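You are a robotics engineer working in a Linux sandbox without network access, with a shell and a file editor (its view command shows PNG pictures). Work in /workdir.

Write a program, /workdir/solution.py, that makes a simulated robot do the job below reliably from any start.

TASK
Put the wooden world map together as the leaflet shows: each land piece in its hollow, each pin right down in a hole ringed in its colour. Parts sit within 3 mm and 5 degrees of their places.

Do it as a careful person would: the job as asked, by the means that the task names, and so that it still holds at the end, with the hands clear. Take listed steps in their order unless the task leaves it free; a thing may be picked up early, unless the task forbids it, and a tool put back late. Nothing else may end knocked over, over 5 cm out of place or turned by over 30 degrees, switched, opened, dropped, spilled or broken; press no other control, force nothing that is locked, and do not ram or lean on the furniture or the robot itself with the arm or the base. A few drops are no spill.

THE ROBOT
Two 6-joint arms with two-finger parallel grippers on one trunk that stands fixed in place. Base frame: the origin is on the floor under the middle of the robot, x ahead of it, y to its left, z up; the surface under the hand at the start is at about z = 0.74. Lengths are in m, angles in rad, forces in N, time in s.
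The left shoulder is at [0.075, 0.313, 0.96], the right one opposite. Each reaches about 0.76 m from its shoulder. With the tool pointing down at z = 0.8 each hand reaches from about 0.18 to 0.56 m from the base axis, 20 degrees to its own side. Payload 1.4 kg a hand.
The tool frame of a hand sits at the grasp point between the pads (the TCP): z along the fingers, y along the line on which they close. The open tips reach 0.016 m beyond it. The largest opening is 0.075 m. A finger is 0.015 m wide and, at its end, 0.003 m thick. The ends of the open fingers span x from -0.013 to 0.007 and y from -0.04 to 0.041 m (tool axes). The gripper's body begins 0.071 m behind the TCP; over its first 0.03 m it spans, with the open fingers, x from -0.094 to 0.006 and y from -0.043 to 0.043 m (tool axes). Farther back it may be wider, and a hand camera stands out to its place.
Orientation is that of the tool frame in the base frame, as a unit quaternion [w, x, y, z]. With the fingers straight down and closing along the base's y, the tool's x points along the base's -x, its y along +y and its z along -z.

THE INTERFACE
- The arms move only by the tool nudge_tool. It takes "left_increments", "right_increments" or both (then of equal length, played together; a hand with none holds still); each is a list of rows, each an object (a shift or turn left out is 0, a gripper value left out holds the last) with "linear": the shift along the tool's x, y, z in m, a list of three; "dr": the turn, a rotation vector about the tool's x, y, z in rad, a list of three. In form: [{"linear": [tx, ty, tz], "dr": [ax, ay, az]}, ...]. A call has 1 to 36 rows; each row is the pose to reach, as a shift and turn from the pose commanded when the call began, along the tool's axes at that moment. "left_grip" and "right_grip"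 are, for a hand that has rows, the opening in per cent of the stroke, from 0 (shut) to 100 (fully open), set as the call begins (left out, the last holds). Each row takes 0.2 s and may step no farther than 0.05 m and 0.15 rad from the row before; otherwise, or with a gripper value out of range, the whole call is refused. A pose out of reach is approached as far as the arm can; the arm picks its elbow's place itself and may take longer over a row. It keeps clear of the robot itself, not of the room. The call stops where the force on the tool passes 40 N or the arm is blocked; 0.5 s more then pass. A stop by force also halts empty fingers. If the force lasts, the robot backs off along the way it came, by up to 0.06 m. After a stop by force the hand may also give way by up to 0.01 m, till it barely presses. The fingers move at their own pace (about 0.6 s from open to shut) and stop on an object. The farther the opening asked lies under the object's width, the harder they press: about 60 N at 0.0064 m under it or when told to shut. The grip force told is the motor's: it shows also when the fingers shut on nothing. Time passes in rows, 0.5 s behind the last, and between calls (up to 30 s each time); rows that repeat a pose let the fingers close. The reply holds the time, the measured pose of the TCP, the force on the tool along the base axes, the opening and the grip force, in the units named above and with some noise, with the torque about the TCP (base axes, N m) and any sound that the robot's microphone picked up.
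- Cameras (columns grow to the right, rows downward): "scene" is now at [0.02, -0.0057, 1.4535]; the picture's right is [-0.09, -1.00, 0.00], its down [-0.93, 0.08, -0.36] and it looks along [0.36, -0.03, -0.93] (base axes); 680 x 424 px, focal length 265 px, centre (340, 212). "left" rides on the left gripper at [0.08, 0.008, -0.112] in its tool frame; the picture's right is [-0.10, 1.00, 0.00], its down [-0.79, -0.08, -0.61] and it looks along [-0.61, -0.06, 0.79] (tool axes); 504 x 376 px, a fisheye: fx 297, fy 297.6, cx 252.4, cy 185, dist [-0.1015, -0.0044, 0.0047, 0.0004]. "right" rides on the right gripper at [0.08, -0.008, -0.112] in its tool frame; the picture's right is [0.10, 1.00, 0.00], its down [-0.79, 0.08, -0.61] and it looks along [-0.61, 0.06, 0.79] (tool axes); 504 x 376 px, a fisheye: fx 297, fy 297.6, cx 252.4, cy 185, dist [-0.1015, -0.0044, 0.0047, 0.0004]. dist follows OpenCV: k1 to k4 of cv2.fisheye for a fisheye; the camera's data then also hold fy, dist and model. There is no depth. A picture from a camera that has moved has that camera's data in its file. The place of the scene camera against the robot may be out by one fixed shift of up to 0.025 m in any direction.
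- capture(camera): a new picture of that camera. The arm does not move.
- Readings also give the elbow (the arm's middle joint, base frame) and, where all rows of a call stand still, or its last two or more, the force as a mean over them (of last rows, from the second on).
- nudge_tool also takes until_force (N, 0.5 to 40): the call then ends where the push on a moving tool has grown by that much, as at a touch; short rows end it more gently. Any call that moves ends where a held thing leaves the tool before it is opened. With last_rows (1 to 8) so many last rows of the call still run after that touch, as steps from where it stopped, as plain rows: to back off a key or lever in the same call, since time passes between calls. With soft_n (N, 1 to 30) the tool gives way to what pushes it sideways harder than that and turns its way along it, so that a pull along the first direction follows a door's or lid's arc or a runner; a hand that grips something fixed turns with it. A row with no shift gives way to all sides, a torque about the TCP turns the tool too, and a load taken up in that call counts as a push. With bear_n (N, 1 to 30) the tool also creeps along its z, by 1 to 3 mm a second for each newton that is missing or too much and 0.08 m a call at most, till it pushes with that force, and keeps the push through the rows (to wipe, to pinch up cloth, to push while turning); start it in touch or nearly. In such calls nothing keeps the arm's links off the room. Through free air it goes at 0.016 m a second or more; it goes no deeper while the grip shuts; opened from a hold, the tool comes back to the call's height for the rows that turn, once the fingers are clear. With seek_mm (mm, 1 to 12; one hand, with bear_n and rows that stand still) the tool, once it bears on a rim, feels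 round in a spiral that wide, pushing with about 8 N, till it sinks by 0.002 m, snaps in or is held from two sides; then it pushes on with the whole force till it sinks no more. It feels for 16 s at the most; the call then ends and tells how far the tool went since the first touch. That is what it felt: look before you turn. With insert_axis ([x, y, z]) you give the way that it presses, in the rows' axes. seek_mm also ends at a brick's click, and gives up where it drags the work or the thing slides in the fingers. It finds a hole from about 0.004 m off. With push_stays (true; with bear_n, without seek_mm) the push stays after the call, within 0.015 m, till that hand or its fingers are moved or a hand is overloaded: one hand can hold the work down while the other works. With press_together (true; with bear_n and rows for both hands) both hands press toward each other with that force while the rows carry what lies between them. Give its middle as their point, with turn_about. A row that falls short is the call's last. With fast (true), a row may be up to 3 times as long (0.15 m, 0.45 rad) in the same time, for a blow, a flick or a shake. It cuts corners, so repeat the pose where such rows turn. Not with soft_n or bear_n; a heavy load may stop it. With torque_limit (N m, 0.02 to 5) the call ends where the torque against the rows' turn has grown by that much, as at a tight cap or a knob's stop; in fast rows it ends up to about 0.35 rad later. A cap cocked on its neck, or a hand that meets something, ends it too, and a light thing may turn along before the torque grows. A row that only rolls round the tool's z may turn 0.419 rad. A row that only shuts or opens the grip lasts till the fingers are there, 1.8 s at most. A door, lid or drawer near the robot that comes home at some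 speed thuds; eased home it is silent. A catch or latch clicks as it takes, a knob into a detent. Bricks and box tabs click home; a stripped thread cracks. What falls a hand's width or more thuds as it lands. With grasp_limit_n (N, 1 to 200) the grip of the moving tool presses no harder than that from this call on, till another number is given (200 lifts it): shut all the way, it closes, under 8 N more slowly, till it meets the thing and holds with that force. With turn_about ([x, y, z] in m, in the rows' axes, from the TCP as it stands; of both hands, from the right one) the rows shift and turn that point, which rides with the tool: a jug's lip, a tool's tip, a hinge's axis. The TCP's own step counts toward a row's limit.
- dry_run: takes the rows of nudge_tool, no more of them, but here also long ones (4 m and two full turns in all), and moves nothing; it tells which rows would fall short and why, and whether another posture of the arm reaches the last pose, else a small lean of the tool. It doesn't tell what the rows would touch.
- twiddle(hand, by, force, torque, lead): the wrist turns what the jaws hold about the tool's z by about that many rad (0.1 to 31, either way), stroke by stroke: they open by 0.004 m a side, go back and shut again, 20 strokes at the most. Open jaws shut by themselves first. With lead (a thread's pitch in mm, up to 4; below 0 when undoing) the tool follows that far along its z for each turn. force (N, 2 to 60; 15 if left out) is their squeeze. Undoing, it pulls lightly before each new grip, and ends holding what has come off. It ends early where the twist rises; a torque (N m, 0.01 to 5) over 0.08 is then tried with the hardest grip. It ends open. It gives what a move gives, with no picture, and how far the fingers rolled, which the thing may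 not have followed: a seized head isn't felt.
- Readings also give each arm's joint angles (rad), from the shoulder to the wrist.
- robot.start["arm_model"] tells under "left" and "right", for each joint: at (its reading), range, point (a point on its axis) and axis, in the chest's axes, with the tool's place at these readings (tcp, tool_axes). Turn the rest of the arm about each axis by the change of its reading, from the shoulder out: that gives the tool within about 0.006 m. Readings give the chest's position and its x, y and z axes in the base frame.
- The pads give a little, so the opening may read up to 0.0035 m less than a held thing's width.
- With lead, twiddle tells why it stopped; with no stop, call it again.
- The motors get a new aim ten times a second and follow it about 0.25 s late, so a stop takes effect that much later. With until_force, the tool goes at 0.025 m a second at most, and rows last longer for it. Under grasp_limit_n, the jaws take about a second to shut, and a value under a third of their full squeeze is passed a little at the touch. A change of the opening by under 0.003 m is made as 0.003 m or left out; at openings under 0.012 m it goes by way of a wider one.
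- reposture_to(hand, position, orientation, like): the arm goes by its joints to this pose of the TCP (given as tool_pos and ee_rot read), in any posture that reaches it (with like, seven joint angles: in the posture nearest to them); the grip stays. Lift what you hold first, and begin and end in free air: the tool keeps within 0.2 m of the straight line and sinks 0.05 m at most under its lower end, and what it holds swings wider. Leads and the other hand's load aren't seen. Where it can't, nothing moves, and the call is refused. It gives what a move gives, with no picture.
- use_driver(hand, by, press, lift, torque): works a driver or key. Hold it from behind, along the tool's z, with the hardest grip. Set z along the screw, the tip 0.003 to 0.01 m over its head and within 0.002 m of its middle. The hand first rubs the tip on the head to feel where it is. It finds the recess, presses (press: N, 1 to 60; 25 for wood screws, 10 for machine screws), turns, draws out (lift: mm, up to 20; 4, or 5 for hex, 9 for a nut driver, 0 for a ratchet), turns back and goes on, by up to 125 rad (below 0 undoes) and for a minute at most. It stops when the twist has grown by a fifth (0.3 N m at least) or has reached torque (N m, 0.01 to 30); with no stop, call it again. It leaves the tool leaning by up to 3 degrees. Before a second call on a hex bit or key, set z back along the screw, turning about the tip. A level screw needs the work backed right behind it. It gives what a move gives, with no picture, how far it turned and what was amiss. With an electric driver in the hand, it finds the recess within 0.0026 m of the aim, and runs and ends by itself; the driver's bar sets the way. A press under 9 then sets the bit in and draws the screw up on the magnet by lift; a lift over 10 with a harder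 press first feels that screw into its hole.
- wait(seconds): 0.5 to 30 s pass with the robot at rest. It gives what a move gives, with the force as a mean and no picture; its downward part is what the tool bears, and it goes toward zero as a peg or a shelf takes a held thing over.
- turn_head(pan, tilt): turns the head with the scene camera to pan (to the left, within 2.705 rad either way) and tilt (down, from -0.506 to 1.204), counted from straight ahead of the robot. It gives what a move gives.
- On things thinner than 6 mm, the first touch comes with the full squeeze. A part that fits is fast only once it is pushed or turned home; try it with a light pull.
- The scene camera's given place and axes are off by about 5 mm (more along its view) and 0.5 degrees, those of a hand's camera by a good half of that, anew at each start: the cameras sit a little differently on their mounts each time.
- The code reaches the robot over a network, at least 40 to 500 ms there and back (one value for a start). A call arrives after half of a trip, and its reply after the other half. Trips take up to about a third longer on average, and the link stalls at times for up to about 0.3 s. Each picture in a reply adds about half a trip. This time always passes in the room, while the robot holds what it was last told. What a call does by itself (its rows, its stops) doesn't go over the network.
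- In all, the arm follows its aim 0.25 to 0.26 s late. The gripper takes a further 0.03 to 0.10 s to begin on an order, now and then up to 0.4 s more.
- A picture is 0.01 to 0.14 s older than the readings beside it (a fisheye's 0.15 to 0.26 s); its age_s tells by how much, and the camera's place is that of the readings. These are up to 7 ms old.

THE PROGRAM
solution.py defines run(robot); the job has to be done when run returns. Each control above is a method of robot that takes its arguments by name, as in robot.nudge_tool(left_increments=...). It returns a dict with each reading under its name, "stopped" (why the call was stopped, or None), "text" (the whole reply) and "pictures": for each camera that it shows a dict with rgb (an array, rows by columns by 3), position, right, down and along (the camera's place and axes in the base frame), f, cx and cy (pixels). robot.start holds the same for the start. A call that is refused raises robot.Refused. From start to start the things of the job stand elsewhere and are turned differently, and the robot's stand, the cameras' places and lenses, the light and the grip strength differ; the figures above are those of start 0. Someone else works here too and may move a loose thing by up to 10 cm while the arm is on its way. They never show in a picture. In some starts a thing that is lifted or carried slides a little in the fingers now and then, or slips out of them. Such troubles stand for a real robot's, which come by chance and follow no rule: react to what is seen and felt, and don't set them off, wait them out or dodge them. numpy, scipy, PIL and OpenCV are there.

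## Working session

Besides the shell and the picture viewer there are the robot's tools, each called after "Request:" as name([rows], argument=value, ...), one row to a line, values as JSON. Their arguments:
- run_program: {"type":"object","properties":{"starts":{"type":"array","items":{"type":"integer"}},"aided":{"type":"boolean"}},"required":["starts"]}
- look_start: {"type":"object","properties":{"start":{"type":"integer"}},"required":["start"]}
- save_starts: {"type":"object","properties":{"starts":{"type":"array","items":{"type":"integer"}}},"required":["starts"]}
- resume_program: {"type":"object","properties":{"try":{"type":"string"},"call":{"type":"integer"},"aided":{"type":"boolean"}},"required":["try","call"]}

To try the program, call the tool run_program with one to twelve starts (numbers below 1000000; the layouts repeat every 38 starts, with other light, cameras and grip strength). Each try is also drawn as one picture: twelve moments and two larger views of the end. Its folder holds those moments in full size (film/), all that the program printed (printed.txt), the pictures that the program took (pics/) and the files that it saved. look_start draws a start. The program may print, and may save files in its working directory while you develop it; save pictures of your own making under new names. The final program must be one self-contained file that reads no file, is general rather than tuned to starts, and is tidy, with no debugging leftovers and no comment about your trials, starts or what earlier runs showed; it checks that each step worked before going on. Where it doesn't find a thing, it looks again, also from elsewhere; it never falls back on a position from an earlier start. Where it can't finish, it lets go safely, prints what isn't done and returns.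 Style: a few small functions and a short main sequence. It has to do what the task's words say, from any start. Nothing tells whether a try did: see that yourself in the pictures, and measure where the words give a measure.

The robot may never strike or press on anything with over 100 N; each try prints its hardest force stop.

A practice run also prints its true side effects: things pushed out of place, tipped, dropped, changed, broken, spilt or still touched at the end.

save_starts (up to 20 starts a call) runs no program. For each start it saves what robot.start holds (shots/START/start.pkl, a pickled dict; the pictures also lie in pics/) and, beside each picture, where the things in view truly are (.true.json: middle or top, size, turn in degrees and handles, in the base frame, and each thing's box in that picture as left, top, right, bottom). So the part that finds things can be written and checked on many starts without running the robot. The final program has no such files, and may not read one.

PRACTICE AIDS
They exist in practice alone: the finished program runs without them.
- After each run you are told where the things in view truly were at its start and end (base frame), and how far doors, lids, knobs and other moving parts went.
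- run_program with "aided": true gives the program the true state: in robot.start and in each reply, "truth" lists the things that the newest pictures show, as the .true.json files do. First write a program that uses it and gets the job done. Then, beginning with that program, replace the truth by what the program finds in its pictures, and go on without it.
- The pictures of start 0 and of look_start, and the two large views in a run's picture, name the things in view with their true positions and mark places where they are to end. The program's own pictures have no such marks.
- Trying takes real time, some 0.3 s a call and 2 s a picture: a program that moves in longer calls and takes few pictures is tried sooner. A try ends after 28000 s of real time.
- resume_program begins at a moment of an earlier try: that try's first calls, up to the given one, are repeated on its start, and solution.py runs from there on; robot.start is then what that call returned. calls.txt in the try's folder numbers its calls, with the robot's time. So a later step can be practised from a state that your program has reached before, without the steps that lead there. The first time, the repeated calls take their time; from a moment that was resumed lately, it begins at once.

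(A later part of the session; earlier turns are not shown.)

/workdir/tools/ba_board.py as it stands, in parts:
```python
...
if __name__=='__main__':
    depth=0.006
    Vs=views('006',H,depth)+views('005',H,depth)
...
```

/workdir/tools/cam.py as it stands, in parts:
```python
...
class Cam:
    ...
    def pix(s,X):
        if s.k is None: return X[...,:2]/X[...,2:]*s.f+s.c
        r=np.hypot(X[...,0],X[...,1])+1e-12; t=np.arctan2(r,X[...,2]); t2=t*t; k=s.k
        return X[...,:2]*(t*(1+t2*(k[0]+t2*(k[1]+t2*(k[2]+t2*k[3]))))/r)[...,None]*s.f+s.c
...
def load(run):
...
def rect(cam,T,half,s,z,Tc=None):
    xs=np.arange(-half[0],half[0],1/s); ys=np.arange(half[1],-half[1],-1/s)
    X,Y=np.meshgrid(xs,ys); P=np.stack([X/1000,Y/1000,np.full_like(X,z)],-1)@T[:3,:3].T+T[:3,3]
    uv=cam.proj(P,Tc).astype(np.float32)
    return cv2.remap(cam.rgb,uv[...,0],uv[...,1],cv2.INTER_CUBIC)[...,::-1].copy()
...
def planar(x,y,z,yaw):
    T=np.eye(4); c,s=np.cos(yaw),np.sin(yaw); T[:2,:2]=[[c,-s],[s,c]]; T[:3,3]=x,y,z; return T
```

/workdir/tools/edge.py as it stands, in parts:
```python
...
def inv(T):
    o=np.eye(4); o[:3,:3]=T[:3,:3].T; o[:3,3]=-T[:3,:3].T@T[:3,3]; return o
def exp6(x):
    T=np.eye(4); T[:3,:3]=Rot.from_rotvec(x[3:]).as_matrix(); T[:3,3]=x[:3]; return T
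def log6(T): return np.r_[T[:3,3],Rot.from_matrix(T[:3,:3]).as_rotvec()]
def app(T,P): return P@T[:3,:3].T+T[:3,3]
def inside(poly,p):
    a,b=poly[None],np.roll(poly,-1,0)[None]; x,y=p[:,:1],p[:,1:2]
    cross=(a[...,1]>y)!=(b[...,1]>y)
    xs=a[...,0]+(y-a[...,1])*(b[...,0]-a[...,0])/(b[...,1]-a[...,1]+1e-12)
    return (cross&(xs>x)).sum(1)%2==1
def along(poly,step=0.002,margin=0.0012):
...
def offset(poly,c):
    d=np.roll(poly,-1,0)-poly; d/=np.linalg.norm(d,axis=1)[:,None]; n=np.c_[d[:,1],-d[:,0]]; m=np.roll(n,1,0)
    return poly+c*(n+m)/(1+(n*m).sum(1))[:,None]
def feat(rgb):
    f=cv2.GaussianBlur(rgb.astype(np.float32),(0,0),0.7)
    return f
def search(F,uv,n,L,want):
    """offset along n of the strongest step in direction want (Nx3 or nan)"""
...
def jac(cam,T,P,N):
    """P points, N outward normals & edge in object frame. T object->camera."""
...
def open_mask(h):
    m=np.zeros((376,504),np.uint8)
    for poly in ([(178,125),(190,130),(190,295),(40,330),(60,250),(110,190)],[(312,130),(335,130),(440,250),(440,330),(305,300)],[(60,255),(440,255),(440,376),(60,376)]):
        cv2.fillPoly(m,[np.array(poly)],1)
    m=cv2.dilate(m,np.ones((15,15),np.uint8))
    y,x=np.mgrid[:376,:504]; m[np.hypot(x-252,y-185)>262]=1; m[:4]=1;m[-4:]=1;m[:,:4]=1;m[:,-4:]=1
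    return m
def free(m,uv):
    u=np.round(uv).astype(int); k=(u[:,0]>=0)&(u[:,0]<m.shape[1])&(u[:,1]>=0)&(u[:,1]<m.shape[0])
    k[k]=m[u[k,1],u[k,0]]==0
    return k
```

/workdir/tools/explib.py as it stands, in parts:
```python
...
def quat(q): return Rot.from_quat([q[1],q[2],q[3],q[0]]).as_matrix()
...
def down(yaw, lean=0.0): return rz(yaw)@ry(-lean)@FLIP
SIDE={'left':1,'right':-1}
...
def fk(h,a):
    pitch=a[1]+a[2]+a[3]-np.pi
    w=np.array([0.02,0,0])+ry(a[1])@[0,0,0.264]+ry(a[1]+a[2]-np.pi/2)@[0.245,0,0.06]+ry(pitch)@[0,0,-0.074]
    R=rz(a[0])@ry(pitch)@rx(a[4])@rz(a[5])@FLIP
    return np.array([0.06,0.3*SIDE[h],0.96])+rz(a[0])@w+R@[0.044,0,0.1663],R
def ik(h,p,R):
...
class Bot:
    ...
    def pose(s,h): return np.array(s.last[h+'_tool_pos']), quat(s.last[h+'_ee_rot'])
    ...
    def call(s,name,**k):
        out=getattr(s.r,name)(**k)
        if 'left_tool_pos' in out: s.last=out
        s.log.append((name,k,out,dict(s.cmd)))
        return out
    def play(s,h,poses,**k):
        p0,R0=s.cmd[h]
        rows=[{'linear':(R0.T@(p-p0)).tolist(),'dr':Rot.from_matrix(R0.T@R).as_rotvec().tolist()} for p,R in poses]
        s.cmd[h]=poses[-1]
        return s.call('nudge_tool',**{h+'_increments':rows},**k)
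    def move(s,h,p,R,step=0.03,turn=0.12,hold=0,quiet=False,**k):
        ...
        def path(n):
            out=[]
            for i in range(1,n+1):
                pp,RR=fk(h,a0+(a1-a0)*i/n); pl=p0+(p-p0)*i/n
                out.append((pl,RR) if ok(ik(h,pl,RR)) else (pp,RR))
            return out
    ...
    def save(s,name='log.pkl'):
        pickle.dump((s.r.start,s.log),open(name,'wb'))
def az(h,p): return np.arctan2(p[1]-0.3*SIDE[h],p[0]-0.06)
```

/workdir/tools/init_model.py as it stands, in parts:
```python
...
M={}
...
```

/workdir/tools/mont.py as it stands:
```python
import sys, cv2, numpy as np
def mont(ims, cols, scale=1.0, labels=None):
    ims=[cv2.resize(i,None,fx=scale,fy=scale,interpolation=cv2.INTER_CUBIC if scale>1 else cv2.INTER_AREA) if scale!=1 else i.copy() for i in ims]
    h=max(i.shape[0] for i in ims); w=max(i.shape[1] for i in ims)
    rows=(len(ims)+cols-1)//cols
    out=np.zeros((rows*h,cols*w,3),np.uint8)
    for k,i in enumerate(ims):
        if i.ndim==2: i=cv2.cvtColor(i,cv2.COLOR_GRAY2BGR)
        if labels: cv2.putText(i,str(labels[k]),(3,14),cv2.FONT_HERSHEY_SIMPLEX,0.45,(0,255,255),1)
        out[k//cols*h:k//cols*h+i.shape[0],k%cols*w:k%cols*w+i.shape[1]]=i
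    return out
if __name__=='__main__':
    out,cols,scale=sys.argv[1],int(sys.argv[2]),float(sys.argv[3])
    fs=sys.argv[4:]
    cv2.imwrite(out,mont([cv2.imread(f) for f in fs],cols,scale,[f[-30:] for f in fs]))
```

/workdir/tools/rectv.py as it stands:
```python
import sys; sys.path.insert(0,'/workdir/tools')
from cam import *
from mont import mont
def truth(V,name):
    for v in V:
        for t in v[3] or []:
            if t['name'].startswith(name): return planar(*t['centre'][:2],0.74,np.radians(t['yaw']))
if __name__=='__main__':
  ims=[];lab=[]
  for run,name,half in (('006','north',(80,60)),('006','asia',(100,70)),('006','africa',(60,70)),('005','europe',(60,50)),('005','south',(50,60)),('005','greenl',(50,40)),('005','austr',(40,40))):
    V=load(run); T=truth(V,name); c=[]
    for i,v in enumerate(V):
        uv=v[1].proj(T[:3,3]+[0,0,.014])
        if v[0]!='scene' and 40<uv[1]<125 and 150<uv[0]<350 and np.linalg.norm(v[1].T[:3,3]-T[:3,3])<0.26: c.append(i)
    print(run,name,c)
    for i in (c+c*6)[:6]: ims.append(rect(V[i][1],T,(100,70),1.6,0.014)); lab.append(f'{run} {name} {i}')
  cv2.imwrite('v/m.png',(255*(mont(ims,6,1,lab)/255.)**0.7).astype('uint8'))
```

View /workdir/v/m.png

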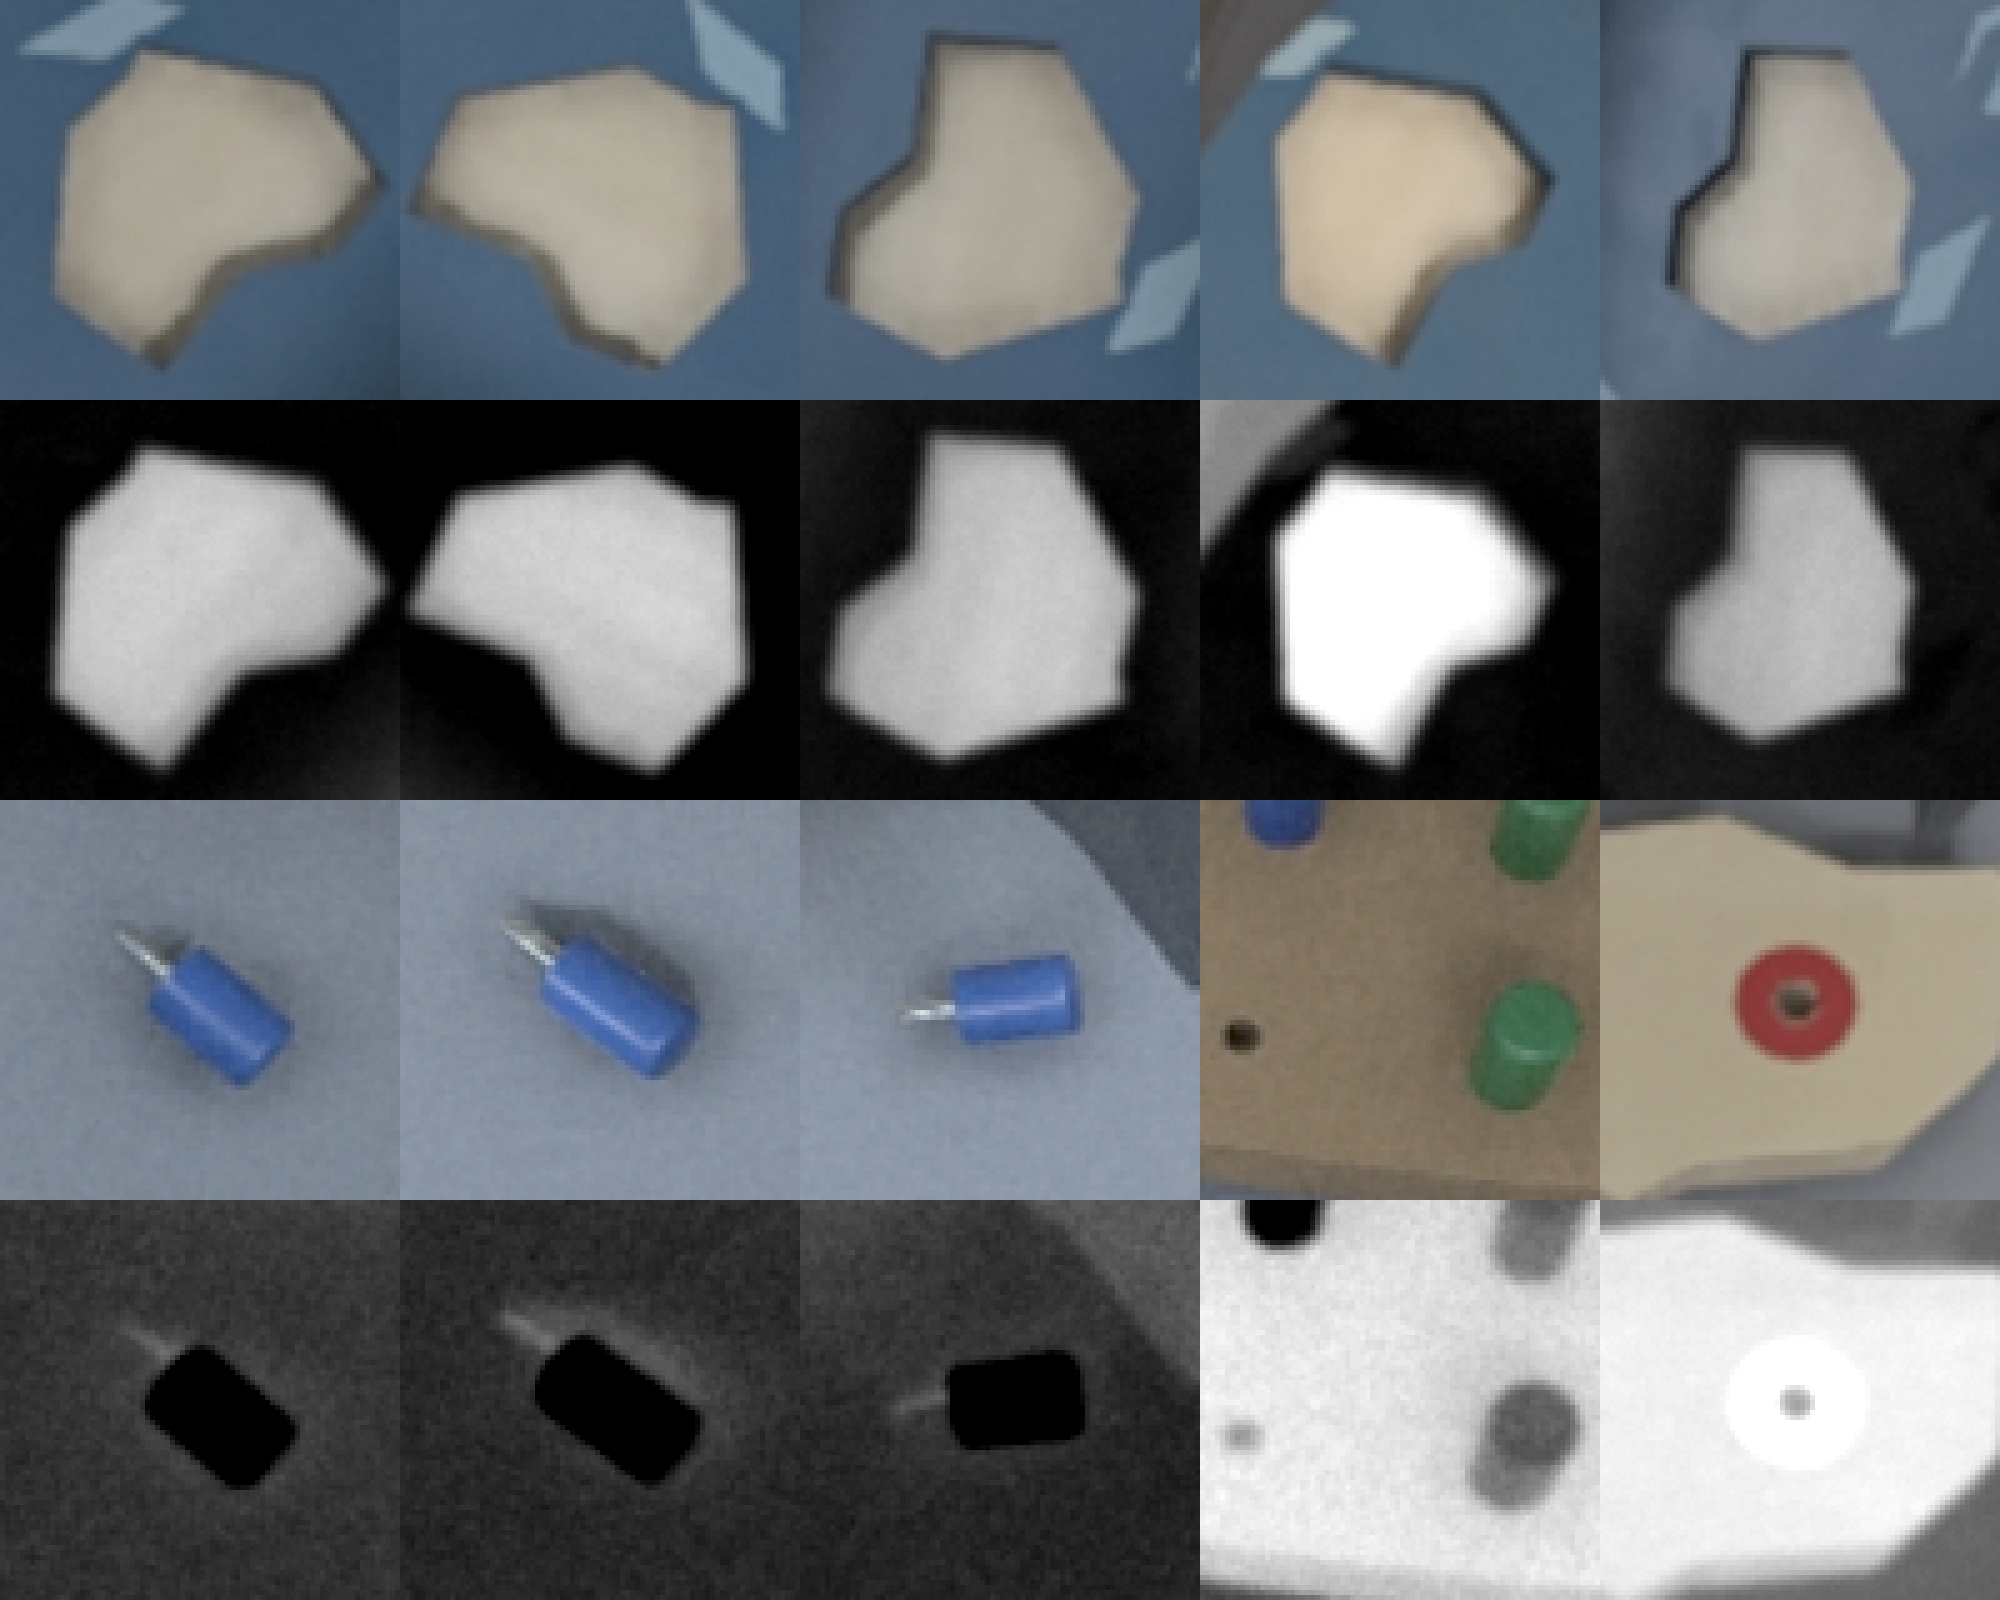

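```bash
cd /workdir; sed -i 's/^WANT=.*/WANT=np.array([[-1,0,0.85],[-1,0,0.75],[1,0,-.75],[.2,.5,.9]])/; s/depth=0.006/depth=0.004/' tools/ba_board.py; sed -i "s/^        print(run,i,h.*//" tools/ba_board.py; python3 tools/ba_board.py | tail -9
cat > tools/ba_piece.py <<'E'
import sys; sys.path.insert(0,'/workdir/tools')
from rectv import *
from edge import *
from init_model import M
import pickle, scipy.sparse as sp
np.set_printoptions(precision=4,suppress=True,linewidth=200)
TOP=0.014
def samples(m,T):
    eye=inv(T)[:3,3]; poly=m['poly']; out=[]
    p,N,I,S=along(poly,0.001,0.001); I1=(I+1)%len(poly)
    facing=((eye[:2]-p)*N).sum(1); f=TOP/eye[2]
    q=p+(eye[:2]-p)*np.where(facing>0,f,-f)[:,None]
    wide=facing*f/((eye[:2]-p)**2+eye[2]**2/2).sum(1)*eye[2]*297
    clear=~(inside(poly,q+N*0.002)|inside(poly,(p+q)/2+N*0.001))
    for k,z,kind in (((facing<0)&clear,TOP,0),((wide>3)&clear,0,1),(wide>3,TOP,2)):
        out.append((np.c_[p,np.full(len(p),z)][k],N[k],I[k],I1[k],S[k],np.full(k.sum(),kind)))
    a=np.arange(32)*np.pi/16; c=np.c_[np.cos(a),np.sin(a)]
    for j,h in enumerate(m['holes']):
        i=np.full(32,len(poly)+j); out.append((np.c_[h+m['ring']*c,np.full(32,TOP)],c,i,i,np.zeros(32),np.full(32,3+j)))
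    r=[np.concatenate(x) for x in zip(*out)]
    if m['knob'] is not None:
        P=r[0]; k=np.ones(len(P),bool)
        for z in (0.014,0.023,0.032):
            q=P+(eye-P)*((z-P[:,2])/(eye[2]-P[:,2]))[:,None]; k&=np.linalg.norm(q[:,:2]-m['knob'],axis=1)>0.0095
        i=np.full(32,len(poly)+len(m['holes'])); kk=(c@(eye[:2]-m['knob']))<0
        r=[np.concatenate([x[k],y[kk]]) for x,y in zip(r,(np.c_[m['knob']+m['kr']*c,np.full(32,0.032)],c,i,i,np.zeros(32),np.full(32,5)))]
    return r
RING={'r':[-.3,1,.6],'b':[1,.3,-1],'g':[1,-.5,.3],'y':[-.2,-.8,1]}
COL={'north':'rb','asia':'yg','africa':'y','south':'g','europe':'r','greenl':'','austr':'b'}
def measure(v,T,n,L):
    P,N,I0,I1,S,kind=samples(M[n],T)
    uv,nn,G=jac(v['cam'],T,P,N); k=free(v['mask'],uv)
    if L>3: k&=kind!=2
    P,N,I0,I1,S,kind,uv,nn,G=[x[k] for x in (P,N,I0,I1,S,kind,uv,nn,G)]
    W=[[-1,0,.9],[-1,0,.9],[-.3,-.3,-.3]]+[RING[c] for c in (COL[n]+'rr')[:2]]+[[0,-.4,-.8]]
    if n=='greenl': W[0]=[-1,-.2,.5]; W[1]=[-1,-.2,.5]
    d,st=search(v['F'],uv,nn,L,np.array(W)[kind])
    return dict(P=P,N=N,I0=I0,I1=I1,S=S,kind=kind,uv=uv,n=nn,G=G,d=d,st=st,A=np.c_[G,np.cross(P,G)])
def weights(m,c): return (m['st']>0.025)*np.clip(1-(m['d']/c)**2,0,1)**2*np.where(m['kind']==0,1,0.5)
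def fit(v,T,n,Ls=(10,8,6,4,3,2,2)):
    for L in Ls:
        m=measure(v,T,n,L); w=weights(m,L+1.); x=np.zeros(6)
        for it in range(4):
            A=m['A']; x=np.linalg.solve(A.T@(A*w[:,None])+np.diag([1e4]*3+[3e3]*2+[1e2]),A.T@(w*m['d'])); r=m['d']-A@x
            w=(m['st']>0.025)/(1+(r/(L/6+.3))**2)
        T=T@exp6(x)
    return T,m
def coarse(v,T,n):
    im=rect(v['cam'],np.eye(4),(130,100),1,TOP,inv(T)).astype(np.float32)
    f=(im[...,2]-0.8*im[...,0])
    X,Y=np.meshgrid(np.arange(-130,130)/1000,np.arange(100,-100,-1)/1000)
    ok=free(v['mask'],v['cam'].pix(app(T,np.stack([X,Y,X*0+TOP],-1).reshape(-1,3)))).reshape(X.shape)
    f=np.where(ok,np.clip(f-np.median(f[ok])-10,-10,15),0).astype(np.float32)
    t=np.zeros((130,200),np.float32)
    cv2.fillPoly(t,[np.round(M[n]['poly']*[1000,-1000]+[100,65]).astype(np.int32)],1)
    t=2*t-cv2.dilate(t,np.ones((13,13)))
    r=cv2.matchTemplate(f,t,cv2.TM_CCORR); j,i=np.unravel_index(r.argmax(),r.shape)
    return T@planar((i+100)*0.001-0.13,0.1-(j+65)*0.001,0,0)
def views(run,n):
    out=[]; V=load(run); B=truth(V,n)
    for i,(h,cam,rd,_,cmd) in enumerate(V):
        if h=='scene' or i<3: continue
        T=inv(cam.T)@B; v=dict(run=run,i=i,h=h,cam=cam,F=feat(cam.rgb),mask=open_mask(h),rd=rd,B=B,cmd=cmd)
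        X=app(T,np.c_[M[n]['poly'],np.full(len(M[n]['poly']),TOP)])
        if (free(v['mask'],cam.pix(X))&(np.linalg.norm(X,axis=1)<0.29)).mean()<0.7: continue
        v['T'],m=fit(v,coarse(v,T,n),n)
        v['q']=((abs(m['d'])<1.2)&(m['st']>0.025))[m['kind']!=2].mean()
        if v['q']>0.7: out.append(v)
    return out
if __name__=='__main__':
  H,depth,_=pickle.load(open('/workdir/tools/board.pkl','rb')); ims=[]; AV={}
  for name,mm in M.items():
    mm['ring']=0.0075; mm['kr']=0.007
    Vs=views('006',name)+views('005',name); AV[name]=[{k:v[k] for k in ('run','i','h','T','rd','B','cam','cmd')} for v in Vs]
    for it in range(10):
        pts=np.array(list(mm['poly'])+mm['holes']+([mm['knob']] if mm['knob'] is not None else [])); nv=len(pts); o=6*len(Vs); n=o+2*nv+2
        HH=np.zeros((n,n)); g=np.zeros(n); R=[]
        for j,v in enumerate(Vs):
            m=measure(v,v['T'],name,3 if it<5 else 2); w=weights(m,3. if it<5 else 1.8); A=np.zeros((len(w),n)); r=np.arange(len(w))
            A[:,6*j:6*j+6]=m['A']
            for c in (0,1):
                A[r,o+2*m['I0']+c]+=m['G'][:,c]*(1-m['S']); A[r,o+2*m['I1']+c]+=m['G'][:,c]*m['S']
            gn=(m['G'][:,:2]*m['N']).sum(1); A[:,-2]=gn*((m['kind']==3)|(m['kind']==4)); A[:,-1]=gn*(m['kind']==5)
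            HH+=A.T@(A*w[:,None]); g+=A.T@(w*m['d']); R.append(np.c_[m['d'],m['kind'],m['st']])
        for c in (0,1):
            p=mm['poly'][:,c]; a=np.zeros(n); a[o+2*p.argmax()+c]=1; a[o+2*p.argmin()+c]=-1
            HH+=np.outer(a,a)*1e8; g+=a*1e8*(mm['size'][c]-np.ptp(p))
        x=np.linalg.solve(HH+np.diag(np.r_[np.ones(o),np.full(2*nv+2,1e6)]),g)
        for j,v in enumerate(Vs): v['T']=v['T']@exp6(x[6*j:6*j+6])
        pts=pts+x[o:-2].reshape(-1,2); k=len(mm['poly']); mm['poly']=pts[:k]; mm['holes']=list(pts[k:k+len(mm['holes'])])
        if mm['knob'] is not None: mm['knob']=pts[-1]
        mm['ring']+=x[-2]; mm['kr']+=x[-1]; R=np.concatenate(R)
    # align to the hollow: similarity + clearance
    from scipy.optimize import least_squares
    p,N,I,S=along(mm['poly'],0.001,0.002); h=(H[name]*1e6).astype(np.float32)
    def res(x):
        q=(p*(1+x[4]))@planar(0,0,0,x[2])[:2,:2].T+x[:2]
        return np.array([cv2.pointPolygonTest(h,tuple(a*1e6),True)/1000 for a in q])-x[3]*1000
    r=least_squares(res,[*(H[name].max(0)+H[name].min(0))/2,0,0.001,0],loss='soft_l1',f_scale=0.15,diff_step=None,x_scale=0.001,jac=lambda x:np.array([(res(x+1e-4*e)-res(x-1e-4*e))/2e-4 for e in np.eye(5)]).T)
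    mm['place']=r.x
    print(name,len(Vs),'size',np.ptp(mm['poly'],axis=0)*1000,'ring',mm['ring'],mm['kr'],[(k,float(round(np.median(R[R[:,1]==k,0]),2)),float(round(np.median(abs(R[R[:,1]==k,0])),2))) for k in range(6) if (R[:,1]==k).any()]); print('    place',r.x*[1000,1000,57.3,1000,100],'rms',r.fun.std())
    acc=0;cnt=0; s=4
    X,Y=np.meshgrid(np.arange(-95,95,1/s)/1000,np.arange(60,-60,-1/s)/1000); P=np.stack([X,Y,X*0+TOP],-1)
    for v in Vs:
        Xc=app(v['T'],P); uv=v['cam'].pix(Xc).astype(np.float32); w=free(v['mask'],uv.reshape(-1,2)).reshape(X.shape)*(Xc[...,2]>0)*(inv(v['T'])[2,3]/np.linalg.norm(Xc,axis=-1))**16/np.linalg.norm(Xc,axis=-1)**4
        acc=acc+cv2.remap(v['cam'].rgb,uv[...,0],uv[...,1],cv2.INTER_CUBIC)*w[...,None]; cnt=cnt+w[...,None]
    im=(255*(acc/(cnt+1e-9)/255)**0.7).astype(np.uint8)[...,::-1].copy()
    hh=(H[name]-r.x[:2])@planar(0,0,0,r.x[2])[:2,:2]/(1+r.x[4])
    for p,c in ((mm['poly'],(0,0,255)),(hh,(255,0,0))): cv2.polylines(im,[np.round((p*[1000,-1000]+[95,60])*s*16).astype(np.int32)],True,c,1,cv2.LINE_AA,4)
    ims.append(im if name in('north','asia') else im[:,190:570])
  cv2.imwrite('/workdir/v/m.png',np.vstack([np.hstack(ims[:2]+ims[2:3]),np.hstack(ims[3:]+[ims[-1]*0])]))
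  pickle.dump((M,AV),open('/workdir/tools/pieces.pkl','wb'))
E
time python3 tools/ba_piece.py
```

```text
10 0.0042705965505094425 [-0.0484  0.0939  0.1416  0.0779] [(np.float64(-0.04), np.float64(0.1), np.float64(0.19)), (np.float64(0.1), np.float64(0.14), np.float64(0.2)), (np.float64(0.13), np.float64(0.15), np.float64(0.12)), (np.float64(0.07), np.float64(0.1), np.float64(0.34))] 0.00013918581426603893
11 0.004270127873277072 [-0.0466  0.0945  0.1413  0.08  ] [(np.float64(-0.04), np.float64(0.1), np.float64(0.19)), (np.float64(0.1), np.float64(0.14), np.float64(0.2)), (np.float64(0.13), np.float64(0.14), np.float64(0.12)), (np.float64(0.06), np.float64(0.11), np.float64(0.34))] 0.00011019386794409295
north [3.9949 5.8371] [-139.2736   37.657 ]
greenl [6.4183 1.702 ] [-62.3974  82.8993]
south [2.0346 3.0484] [-75.3438 -50.9075]
africa [2.0575 2.9587] [ 13.1861 -19.1122]
europe [1.0596 2.0024] [22.4942 58.2247]
asia [3.3113 3.3466] [119.0123  40.1332]
austr [1.5418 1.1363] [150.4391 -56.1937]
north 11 size [130.9736  90.0559] ring 0.007228682010343766 0.006546350421378599 [(0, 0.0, 0.09), (1, -0.12, 0.18), (2, 0.05, 0.13), (3, 0.0, 0.09), (4, -0.01, 0.07), (5, -0.02, 0.3)]
    place [-138.7645   39.7933   -0.6735    0.7572    1.8806] rms 0.10412619493287865
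asia 12 size [171.9878 105.0478] ring 0.007321206015307259 0.006775872636275028 [(0, 0.01, 0.11), (1, -0.16, 0.33), (2, -0.02, 0.4), (3, 0.14, 0.16), (4, -0.15, 0.17), (5, -0.08, 0.29)]
    place [119.6223  40.157    0.2507   0.8935   0.8157] rms 0.10543274215734837
africa 12 size [ 81.0161 105.0322] ring 0.0073780247118225735 0.006399151409041645 [(0, 0.01, 0.07), (1, -0.2, 0.22), (2, 0.11, 0.12), (3, 0.0, 0.08), (5, -0.11, 0.43)]
    place [ 12.4149 -18.6664  -1.7218   0.8474   0.2914] rms 0.04738986131122205
south 11 size [54.9509 96.046 ] ring 0.007325519700651787 0.007 [(0, -0.01, 0.08), (1, -0.1, 0.17), (2, 0.06, 0.13), (3, -0.0, 0.08)]
    place [-73.7139 -48.4134   4.3803   0.8689   0.2656] rms 0.06265795319677367
europe 10 size [82.0078 50.0145] ring 0.007248937567032833 0.007 [(0, 0.01, 0.08), (1, -0.09, 0.12), (2, 0.07, 0.14), (3, -0.01, 0.09)]
    place [22.7542 58.2089  1.282   0.7036  0.7092] rms 0.055727272131682416
greenl 11 size [60.0045 33.0094] ring 0.0075 0.007 [(0, 0.02, 0.1), (1, -0.1, 0.16), (2, 0.04, 0.15)]
    place [-60.3493  83.8367   3.1429   0.619    3.5719] rms 0.15436049572254817
austr 9 size [50.0023 42.017 ] ring 0.007475471842625409 0.007 [(0, 0.0, 0.07), (1, -0.1, 0.11), (2, 0.09, 0.1), (3, 0.01, 0.11)]
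    place [150.3733 -56.4255   2.9729   0.7707  -1.2697] rms 0.056967861189696545
real	0m20.280s
user	0m22.630s
sys	0m0.884s
```

View /workdir/v/m.png

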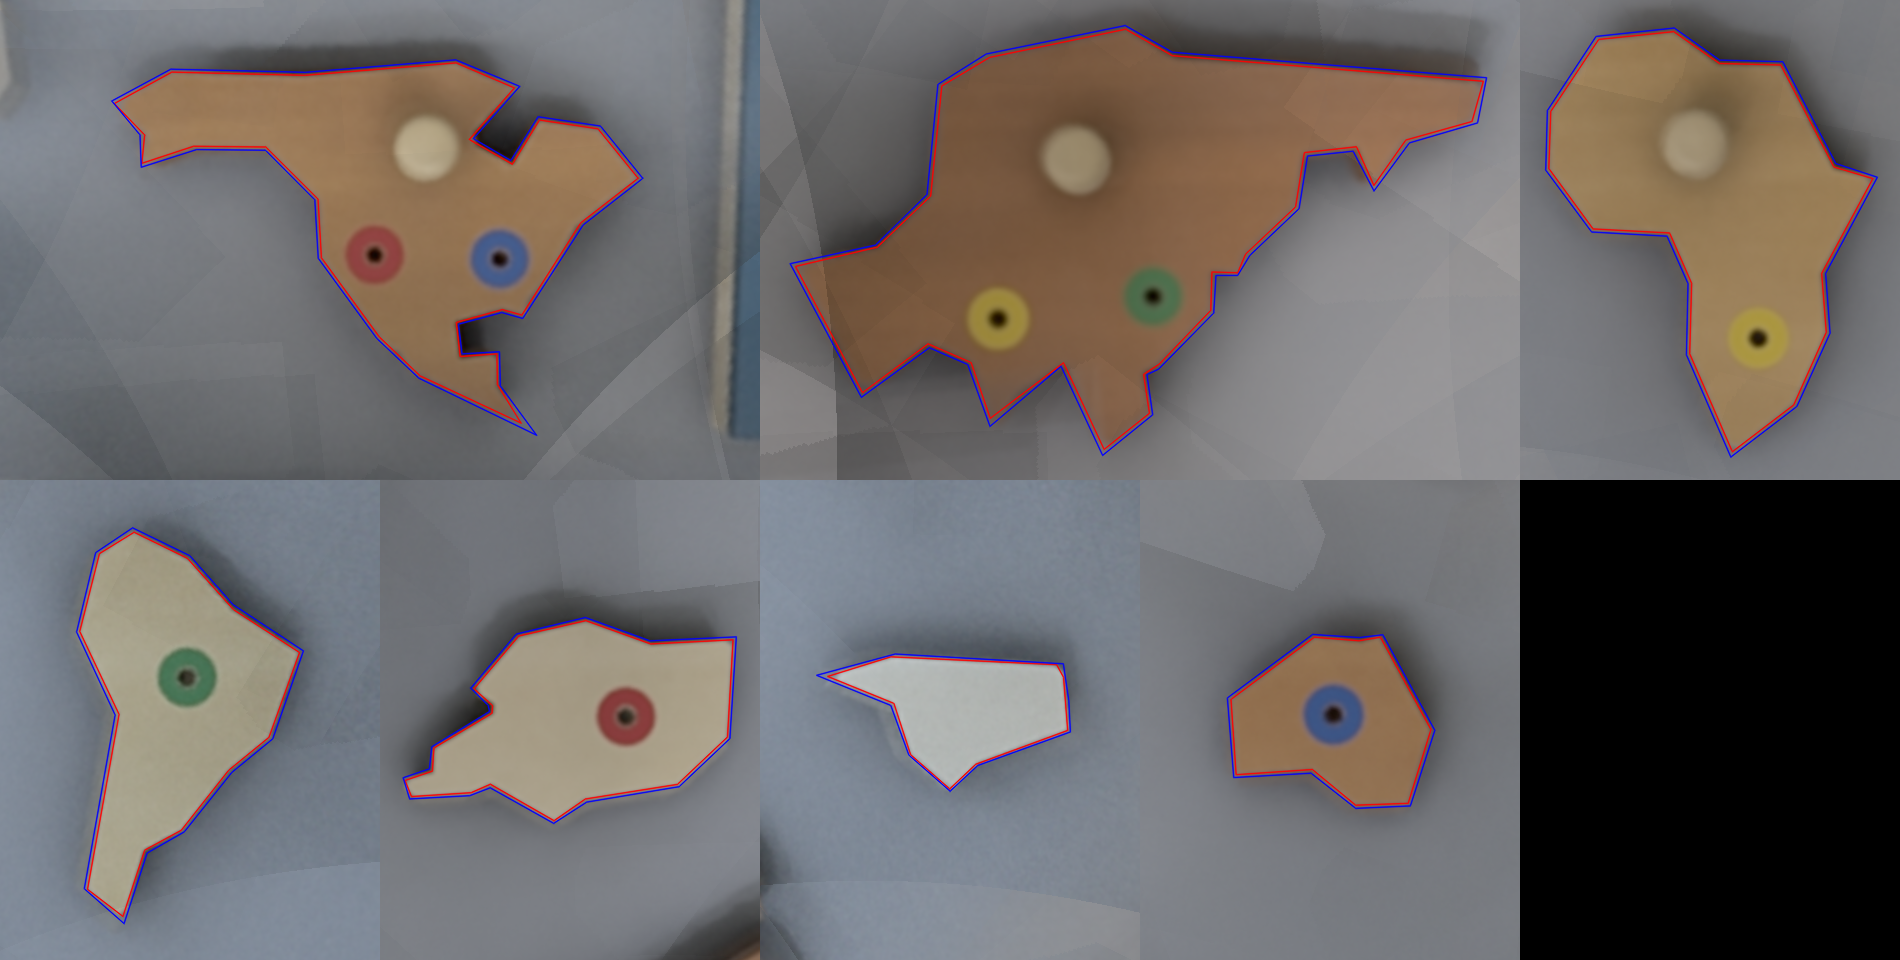

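```bash
cd /workdir; cat > tools/ba_joint.py <<'E'
import sys; sys.path.insert(0,'/workdir/tools')
from rectv import *
from edge import *
import pickle, scipy.sparse as sp
import ba_board as bb, ba_piece as bp
H,depth,Vb=pickle.load(open('/workdir/tools/board.pkl','rb'))
M,AV=pickle.load(open('/workdir/tools/pieces.pkl','rb'))
for v in Vb+sum(AV.values(),[]): v['F']=feat(v['cam'].rgb); v['mask']=open_mask(v['h'])
for n,m in M.items():
    x=m['place']; P=planar(x[0],x[1],0,x[2]); f=lambda p:(np.array(p)*(1+x[4]))@P[:2,:2].T+x[:2]
    m['poly']=f(m['poly']); m['holes']=[f(h) for h in m['holes']]; m['knob']=None if m['knob'] is None else f(m['knob']); m['ring']=0.0075; m['kr']=0.0068
    for v in AV[n]: v['T'][:3,3]*=1+x[4]; v['T']=v['T']@inv(P)
    if n=='north':
        p=m['poly']; i=p[:,1].argmin(); a=p[i]+(p[i-1]-p[i])*0.0045/np.linalg.norm(p[i-1]-p[i]); b=p[i]+(p[i+1]-p[i])*0.0045/np.linalg.norm(p[i+1]-p[i])
        m['poly']=np.vstack([p[:i],a,b,p[i+1:]])
    bp.M[n]=m
rim=H['rim']; clear=0.0008; depth=0.004
names=list(M); Vp=[(n,v) for n in names for v in AV[n]]
for it in range(10):
    pts={n:np.array(list(m['poly'])+m['holes']+([m['knob']] if m['knob'] is not None else [])) for n,m in M.items()}
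    base=dict(zip(names,np.cumsum([0]+[len(pts[n]) for n in names]))); nv=sum(map(len,pts.values()))
    H={n:offset(M[n]['poly'],clear) for n in names}; H['rim']=rim
    idx=np.concatenate([base[n]+np.arange(len(M[n]['poly'])) for n in names]+[np.full(4,nv)])
    o=6*(len(Vb)+len(Vp)); N=o+2*nv+2+4; HH=np.zeros((N,N)); g=np.zeros(N); R=[]
    for j,(n,v) in enumerate([(None,v) for v in Vb]+Vp):
        L=3 if it<4 else 2
        if n is None: m=bb.measure(v,v['T'],H,depth,L); w=bb.weights(m,L); I0,I1=idx[m['I0']],idx[m['I1']]
        else: m=bp.measure(v,v['T'],n,L); w=bp.weights(m,L)*0.5; I0,I1=base[n]+m['I0'],base[n]+m['I1']
        A=np.zeros((len(w),N)); r=np.arange(len(w)); A[:,6*j:6*j+6]=m['A']
        for c in (0,1):
            A[r,o+2*I0+c]+=m['G'][:,c]*(1-m['S']); A[r,o+2*I1+c]+=m['G'][:,c]*m['S']
        A[:,o+2*nv:o+2*nv+2]=0
        gn=(m['G'][:,:2]*m['N']).sum(1)
        if n is None: A[:,-1]=gn*(m['kind']!=2); A[:,-2]=-m['G'][:,2]*(m['kind']==1); A[:,-3]=m['kind']==2; A[:,-4]=m['kind']==1
        A=sp.csr_matrix(A); HH+=(A.T@A.multiply(w[:,None])).toarray(); g+=A.T@(w*m['d']); R.append(m['d'])
    x=np.linalg.solve(HH+np.diag(np.r_[np.ones(o),np.full(2*nv+2,3e6),1,1,1,1]),g)
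    for j,v in enumerate(Vb+[v for n,v in Vp]): v['T']=v['T']@exp6(x[6*j:6*j+6])
    for n,m in M.items():
        p=pts[n]+x[o:o+2*nv].reshape(-1,2)[base[n]:base[n]+len(pts[n])]; k=len(m['poly']); m['poly']=p[:k]; m['holes']=list(p[k:k+len(m['holes'])])
        if m['knob'] is not None: m['knob']=p[-1]
    clear+=x[-1]; depth+=x[-2]; print(it,clear,depth,x[-4:-2],np.median(abs(np.concatenate(R))))
for n,m in M.items():
    print(n,np.ptp(m['poly'],axis=0)*1000,m['size']*1000,(m['poly'].max(0)+m['poly'].min(0))*500); print('  ',np.round(m['poly']*1000,1).tolist(),np.round(np.array(m['holes'])*1000,2).tolist(),m['knob'] is not None and np.round(m['knob']*1000,2))
for v in Vb+sum(AV.values(),[]): del v['F'],v['mask']
pickle.dump((M,Vb,AV),open('/workdir/tools/joint.pkl','wb'))
E
time python3 tools/ba_joint.py
cat > tools/kinfit.py <<'E'
import sys; sys.path.insert(0,'/workdir/tools')
from explib import *
from edge import *
from cam import *
from scipy.optimize import least_squares
M,Vb,AV=pickle.load(open('/workdir/tools/joint.pkl','rb'))
def TT(p,R): T=np.eye(4);T[:3,:3]=R;T[:3,3]=p;return T
for run in ('006','005'):
  for h in SIDE:
    V=[v for v in Vb if v['run']==run and v['h']==h]
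    A=[]; 
    for v in V:
        Tt=TT(np.array(v['rd'][h+'_tool_pos']),quat(v['rd'][h+'_ee_rot'])); A.append(inv(Tt)@v['cam'].T)
    mount=A[0].copy(); mount[:3,3]=np.mean([a[:3,3] for a in A],0); mount[:3,:3]=Rot.from_matrix([a[:3,:3] for a in A]).mean().as_matrix()
    print(run,h,len(V),'mount',mount[:3].ravel(), np.std([log6(inv(mount)@a) for a in A],0)*1000)
    Q=[ik(h,(v['cam'].T@inv(mount))[:3,3],(v['cam'].T@inv(mount))[:3,:3]) for v in V]
    def lever(a):
        p,R=fk(h,a); e=0.264*np.sin(a[1]); f=0.252*np.sin(a[1]+a[2]-0.24); pit=a[1]+a[2]+a[3]-np.pi
        return np.array([0,(1.5*e+f*1.0-0.1*np.sin(pit))/0.5,(f-0.1*np.sin(pit))/0.25,-np.sin(pit)*np.cos(a[4]),-np.sin(a[4]),0])
    def res(x,sag):
        r=[]
        for v,a in zip(V,Q):
            T=TT(*fk(h,a+x[:6]+sag*x[15:21]*lever(a)))@mount@exp6(x[6:12])
            Tm=v['B']@planar(x[12],x[13],0,x[14])@inv(v['T'])
            D=TT(np.zeros(3),T[:3,:3].T@Tm[:3,:3]); look=np.array([0,-0.05,0.2])
            r.append(np.r_[(app(Tm,look)-app(T,look))*1000,Rot.from_matrix(Tm[:3,:3]@T[:3,:3].T).as_rotvec()*200])
        return np.r_[np.ravel(r),x[:6]/0.05,x[6:9]/0.003,x[9:12]/0.006,x[12:14]/0.0003,x[14]/0.005,x[15:]/0.03]
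    for sag in (0,1):
        r=least_squares(res,np.zeros(21),args=(sag,)); e=r.fun[:6*len(V)].reshape(-1,6)
        print('  off deg',np.degrees(r.x[:6]).round(2),'mount',(r.x[6:9]*1000).round(1),np.degrees(r.x[9:12]).round(2),'sag',np.degrees(r.x[15:]).round(2),'rms mm',e[:,:3].std(0).round(2),'deg',np.degrees(e[:,3:].std(0)/200).round(2))
E
python3 tools/kinfit.py
```

```text
0 0.0007169075550228132 0.004304653631752163 [0.1287 0.1331] 0.2128916327198657
1 0.0007194808254087858 0.004333335056655966 [0.1166 0.1328] 0.13604669717169526
2 0.0007185234797834224 0.00433049262463992 [0.1136 0.1355] 0.12912936459356106
3 0.0007159892240992245 0.004331453382243099 [0.1141 0.1372] 0.12826957890023027
4 0.000715278481566333 0.0043333136263684294 [0.1192 0.1416] 0.12797660646402015
5 0.0007157370205769625 0.004331836620547197 [0.1172 0.1421] 0.12861349893339266
6 0.0007154958287521923 0.0043318432033422815 [0.1189 0.1464] 0.12728852529250184
7 0.0007156804372491402 0.004331964043274865 [0.119  0.1446] 0.12820216787779526
8 0.0007146917774891686 0.004330881134719463 [0.1195 0.1448] 0.1276685455311245
9 0.0007154548725850004 0.004331945154879706 [0.1185 0.1445] 0.12788609726375888
north [132.8609  90.3043] [131.  90.] [-139.2831   39.7102]
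   [[-198.7, 67.5], [-199.0, 60.1], [-185.5, 64.3], [-167.5, 63.9], [-154.6, 50.6], [-154.0, 35.7], [-139.6, 15.5], [-129.3, 5.5], [-107.8, -5.4], [-105.7, -2.8], [-109.4, 2.1], [-109.5, 10.4], [-119.0, 9.9], [-119.9, 18.8], [-108.1, 21.8], [-103.1, 20.4], [-87.7, 43.7], [-72.9, 55.0], [-82.8, 67.6], [-97.9, 70.1], [-105.1, 58.8], [-115.9, 65.3], [-104.1, 78.4], [-119.1, 84.9], [-158.0, 82.1], [-191.4, 83.4], [-205.7, 75.7]] [[-140.37, 36.22], [-108.47, 34.79]] [-127.59   61.88]
asia [173.4384 106.454 ] [172. 105.] [119.1951  40.3585]
   [[49.7, 1.5], [66.5, 13.7], [76.9, 9.2], [82.2, -5.5], [100.1, 9.5], [110.6, -12.9], [122.1, -3.4], [120.6, 6.4], [124.5, 8.9], [137.4, 22.4], [137.9, 32.2], [144.2, 32.1], [146.1, 36.5], [158.9, 48.8], [161.0, 62.3], [173.7, 63.7], [178.6, 54.4], [186.8, 65.7], [203.8, 70.7], [205.9, 80.9], [127.3, 86.9], [115.6, 93.6], [81.0, 86.3], [69.1, 78.9], [66.5, 51.2], [53.2, 38.1], [32.5, 33.4]] [[83.78, 20.13], [122.89, 25.86]] [103.92  59.52]
africa [ 81.3016 106.131 ] [ 81. 105.] [ 13.0133 -18.9341]
   [[-26.8, 14.9], [-27.6, 0.5], [-16.9, -14.9], [2.1, -16.6], [7.2, -29.2], [6.3, -47.0], [16.2, -72.0], [32.2, -60.5], [40.9, -42.7], [40.2, -27.7], [53.7, -4.4], [43.9, -1.0], [31.4, 24.9], [15.8, 25.8], [4.7, 34.1], [-14.3, 32.6]] [[23.68, -43.65]] [9.3  4.19]
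south [55.433  96.9804] [55. 96.] [-75.4133 -50.6936]
   [[-99.9, -8.6], [-103.1, -28.3], [-91.9, -48.3], [-96.3, -92.3], [-86.9, -99.2], [-82.7, -81.9], [-73.7, -75.9], [-63.0, -60.1], [-53.5, -51.1], [-47.7, -29.2], [-65.6, -19.3], [-77.5, -7.9], [-91.7, -2.2]] [[-75.35, -37.66]] False
europe [82.0663 50.3881] [82. 50.] [22.2318 58.2765]
   [[-16.2, 38.3], [-2.2, 39.5], [2.9, 41.7], [19.1, 33.1], [27.0, 38.5], [50.1, 42.8], [62.3, 54.9], [63.3, 79.4], [42.3, 78.0], [25.9, 83.5], [9.1, 79.1], [-1.6, 65.8], [2.9, 61.7], [2.7, 59.4], [-11.4, 50.4], [-11.7, 44.8], [-18.8, 42.1]] [[36.7, 59.53]] False
greenl [63.3378 32.9329] [60. 33.] [-61.5684  83.0291]
   [[-75.4, 87.5], [-70.0, 74.8], [-59.5, 66.6], [-53.1, 73.2], [-29.9, 83.1], [-31.8, 96.5], [-34.0, 99.5], [-75.8, 99.5], [-93.2, 93.6]] [] False
austr [49.9038 41.8086] [50. 42.] [150.452  -56.1371]
   [[127.9, -71.0], [146.5, -68.9], [157.9, -77.0], [170.6, -75.8], [175.4, -57.5], [161.7, -35.2], [156.9, -36.4], [145.3, -36.1], [125.5, -52.5]] [[151.09, -54.98]] False
006 left 22 mount [-0.0956 -0.787  -0.6095  0.0815  0.9954 -0.0756 -0.0584  0.0076 -0.0001 -0.6123  0.7906 -0.1118] [0.1963 0.352  0.1965 0.8718 1.1041 0.8186]
  off deg [ 0.64  0.41  0.06  0.47 -0.27  1.07] mount [1.4 2.7 6. ] [ 0.02 -0.07 -0.12] sag [0. 0. 0. 0. 0. 0.] rms mm [0.71 1.   0.5 ] deg [0.12 0.13 0.11]
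  off deg [ 0.64  0.06 -0.69  0.72 -0.27  1.01] mount [1.3 1.9 7. ] [ 0.01 -0.08 -0.12] sag [ 0.    0.3   0.57  0.82 -0.17  0.  ] rms mm [0.51 0.84 0.46] deg [0.11 0.09 0.11]
006 right 19 mount [ 0.099  -0.7868 -0.6092  0.0805  0.9951  0.0784  0.0605 -0.0083  0.0002 -0.6122  0.7907 -0.1098] [0.233  0.2984 0.1858 0.7656 1.1738 0.7427]
  off deg [ 0.23 -0.79  1.42 -1.86  0.17 -0.13] mount [-0.4  0.4 -9.5] [-0.63  0.02  0.04] sag [0. 0. 0. 0. 0. 0.] rms mm [0.72 1.   1.4 ] deg [0.13 0.08 0.13]
  off deg [ 0.23 -2.79  1.51 -1.45  0.18 -0.19] mount [-0.5 -1.6 -6.9] [-0.65 -0.01  0.02] sag [-0.    1.61 -0.15  0.88  0.83  0.  ] rms mm [0.55 0.91 0.77] deg [0.14 0.16 0.14]
005 left 10 mount [-0.0982 -0.7876 -0.6083  0.0795  0.9952 -0.0774 -0.0603  0.0075  0.0004 -0.6113  0.7914 -0.1094] [0.1854 0.2672 0.2115 1.486  1.2277 1.0857]
  off deg [ 2.3   0.74 -0.88  3.22 -1.77  3.77] mount [ 0.1 -0.6 -8.2] [-0.51  0.1  -0.  ] sag [0. 0. 0. 0. 0. 0.] rms mm [0.99 1.68 2.36] deg [0.22 0.28 0.23]
  off deg [ 2.31  0.69 -3.13  2.83 -1.75  3.6 ] mount [-0.   0.3 -9.1] [-0.58  0.12  0.02] sag [-0.    0.03  2.79 -0.63 -1.12  0.  ] rms mm [0.96 1.69 2.12] deg [0.19 0.21 0.23]
005 right 12 mount [ 0.0972 -0.7874 -0.6087  0.0811  0.9953  0.0766  0.0598 -0.0083 -0.0005 -0.6117  0.7911 -0.1105] [0.1946 0.1934 0.2174 1.664  1.1754 1.0719]
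  off deg [-0.68  1.14 -1.5   2.03 -1.    1.86] mount [1.  1.9 1.8] [ 0.03 -0.13 -0.17] sag [0. 0. 0. 0. 0. 0.] rms mm [1.46 2.24 1.17] deg [0.26 0.14 0.15]
  off deg [-0.68  1.87 -1.65  2.38 -0.99  1.89] mount [1.  1.7 1.4] [-0.02 -0.15 -0.19] sag [-0.   -0.63 -0.06  2.79 -0.5   0.  ] rms mm [1.07 2.23 1.09] deg [0.28 0.2  0.15]
real	0m26.052s
user	0m24.822s
sys	0m1.180s
```

```bash
cd /workdir; cat tools/explib.py > solution.py; cat >> solution.py <<'E'
def run(robot):
    b=Bot(robot)
    T={t['name']:np.array(t['centre']) for t in robot.start['truth']}
    b.move('left',[0.25,0.5,0.95],down(0.7))
    B=T['map board']+[0,0,0.01]; h='right'
    c=B+[0,-0.04,0]; R=down(az(h,c),0.0); p=c+[0,0,0.06]
    b.move(h,p,R,hold=2); b.call('capture',camera=h)
    a0=ik(h,p,R)
    for j in range(6):
        print('joint',j)
        for k,d in enumerate((4,8,12,16,20,30,26,22,18,14,10,6,2,-2,-6,-10,-20,-10,0)):
            a=a0.copy(); a[j]+=d/1000*(1 if j<3 else 1.5)
            o=b.play(h,[fk(h,a)])
            print('  ',d*(1 if j<3 else 1.5),np.round((b.q(h)-a0)*1000),np.round((b.pose(h)[0]-p)*1000,1),o[h+'_ft_force'],o['time_s'])
            if k in (2,5,8,11,14,16,18): b.call('capture',camera=h)
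    for k in range(3):
        o=b.call('wait',seconds=2); print('wait',np.round((b.q(h)-a0)*1000),np.round((b.pose(h)[0]-p)*1000,1))
    rng=np.random.default_rng(0)
    for k in range(12):
        a=a0+rng.normal(0,0.02,6)
        b.play(h,[fk(h,a)]*2); e0=(b.pose(h)[0]-fk(h,a)[0])*1000; q0=(b.q(h)-a)*1000
        amp=np.array([.010,.016,.016,.02,.02,.02])*np.array([1,1,-1,1,1,1]); n=6 if k<6 else 10; rep=1 if k%2 else 2
        P=[fk(h,a+amp*(-1)**i*(1-i/n)) for i in range(n+1) for _ in range(rep)]
        b.play(h,P); print('dither',n,rep,e0.round(1),q0.round(),'->',np.round((b.pose(h)[0]-fk(h,a)[0])*1000,1),np.round((b.q(h)-a)*1000))
        b.call('capture',camera=h)
    b.save()
E
```

```text
(no output)
```

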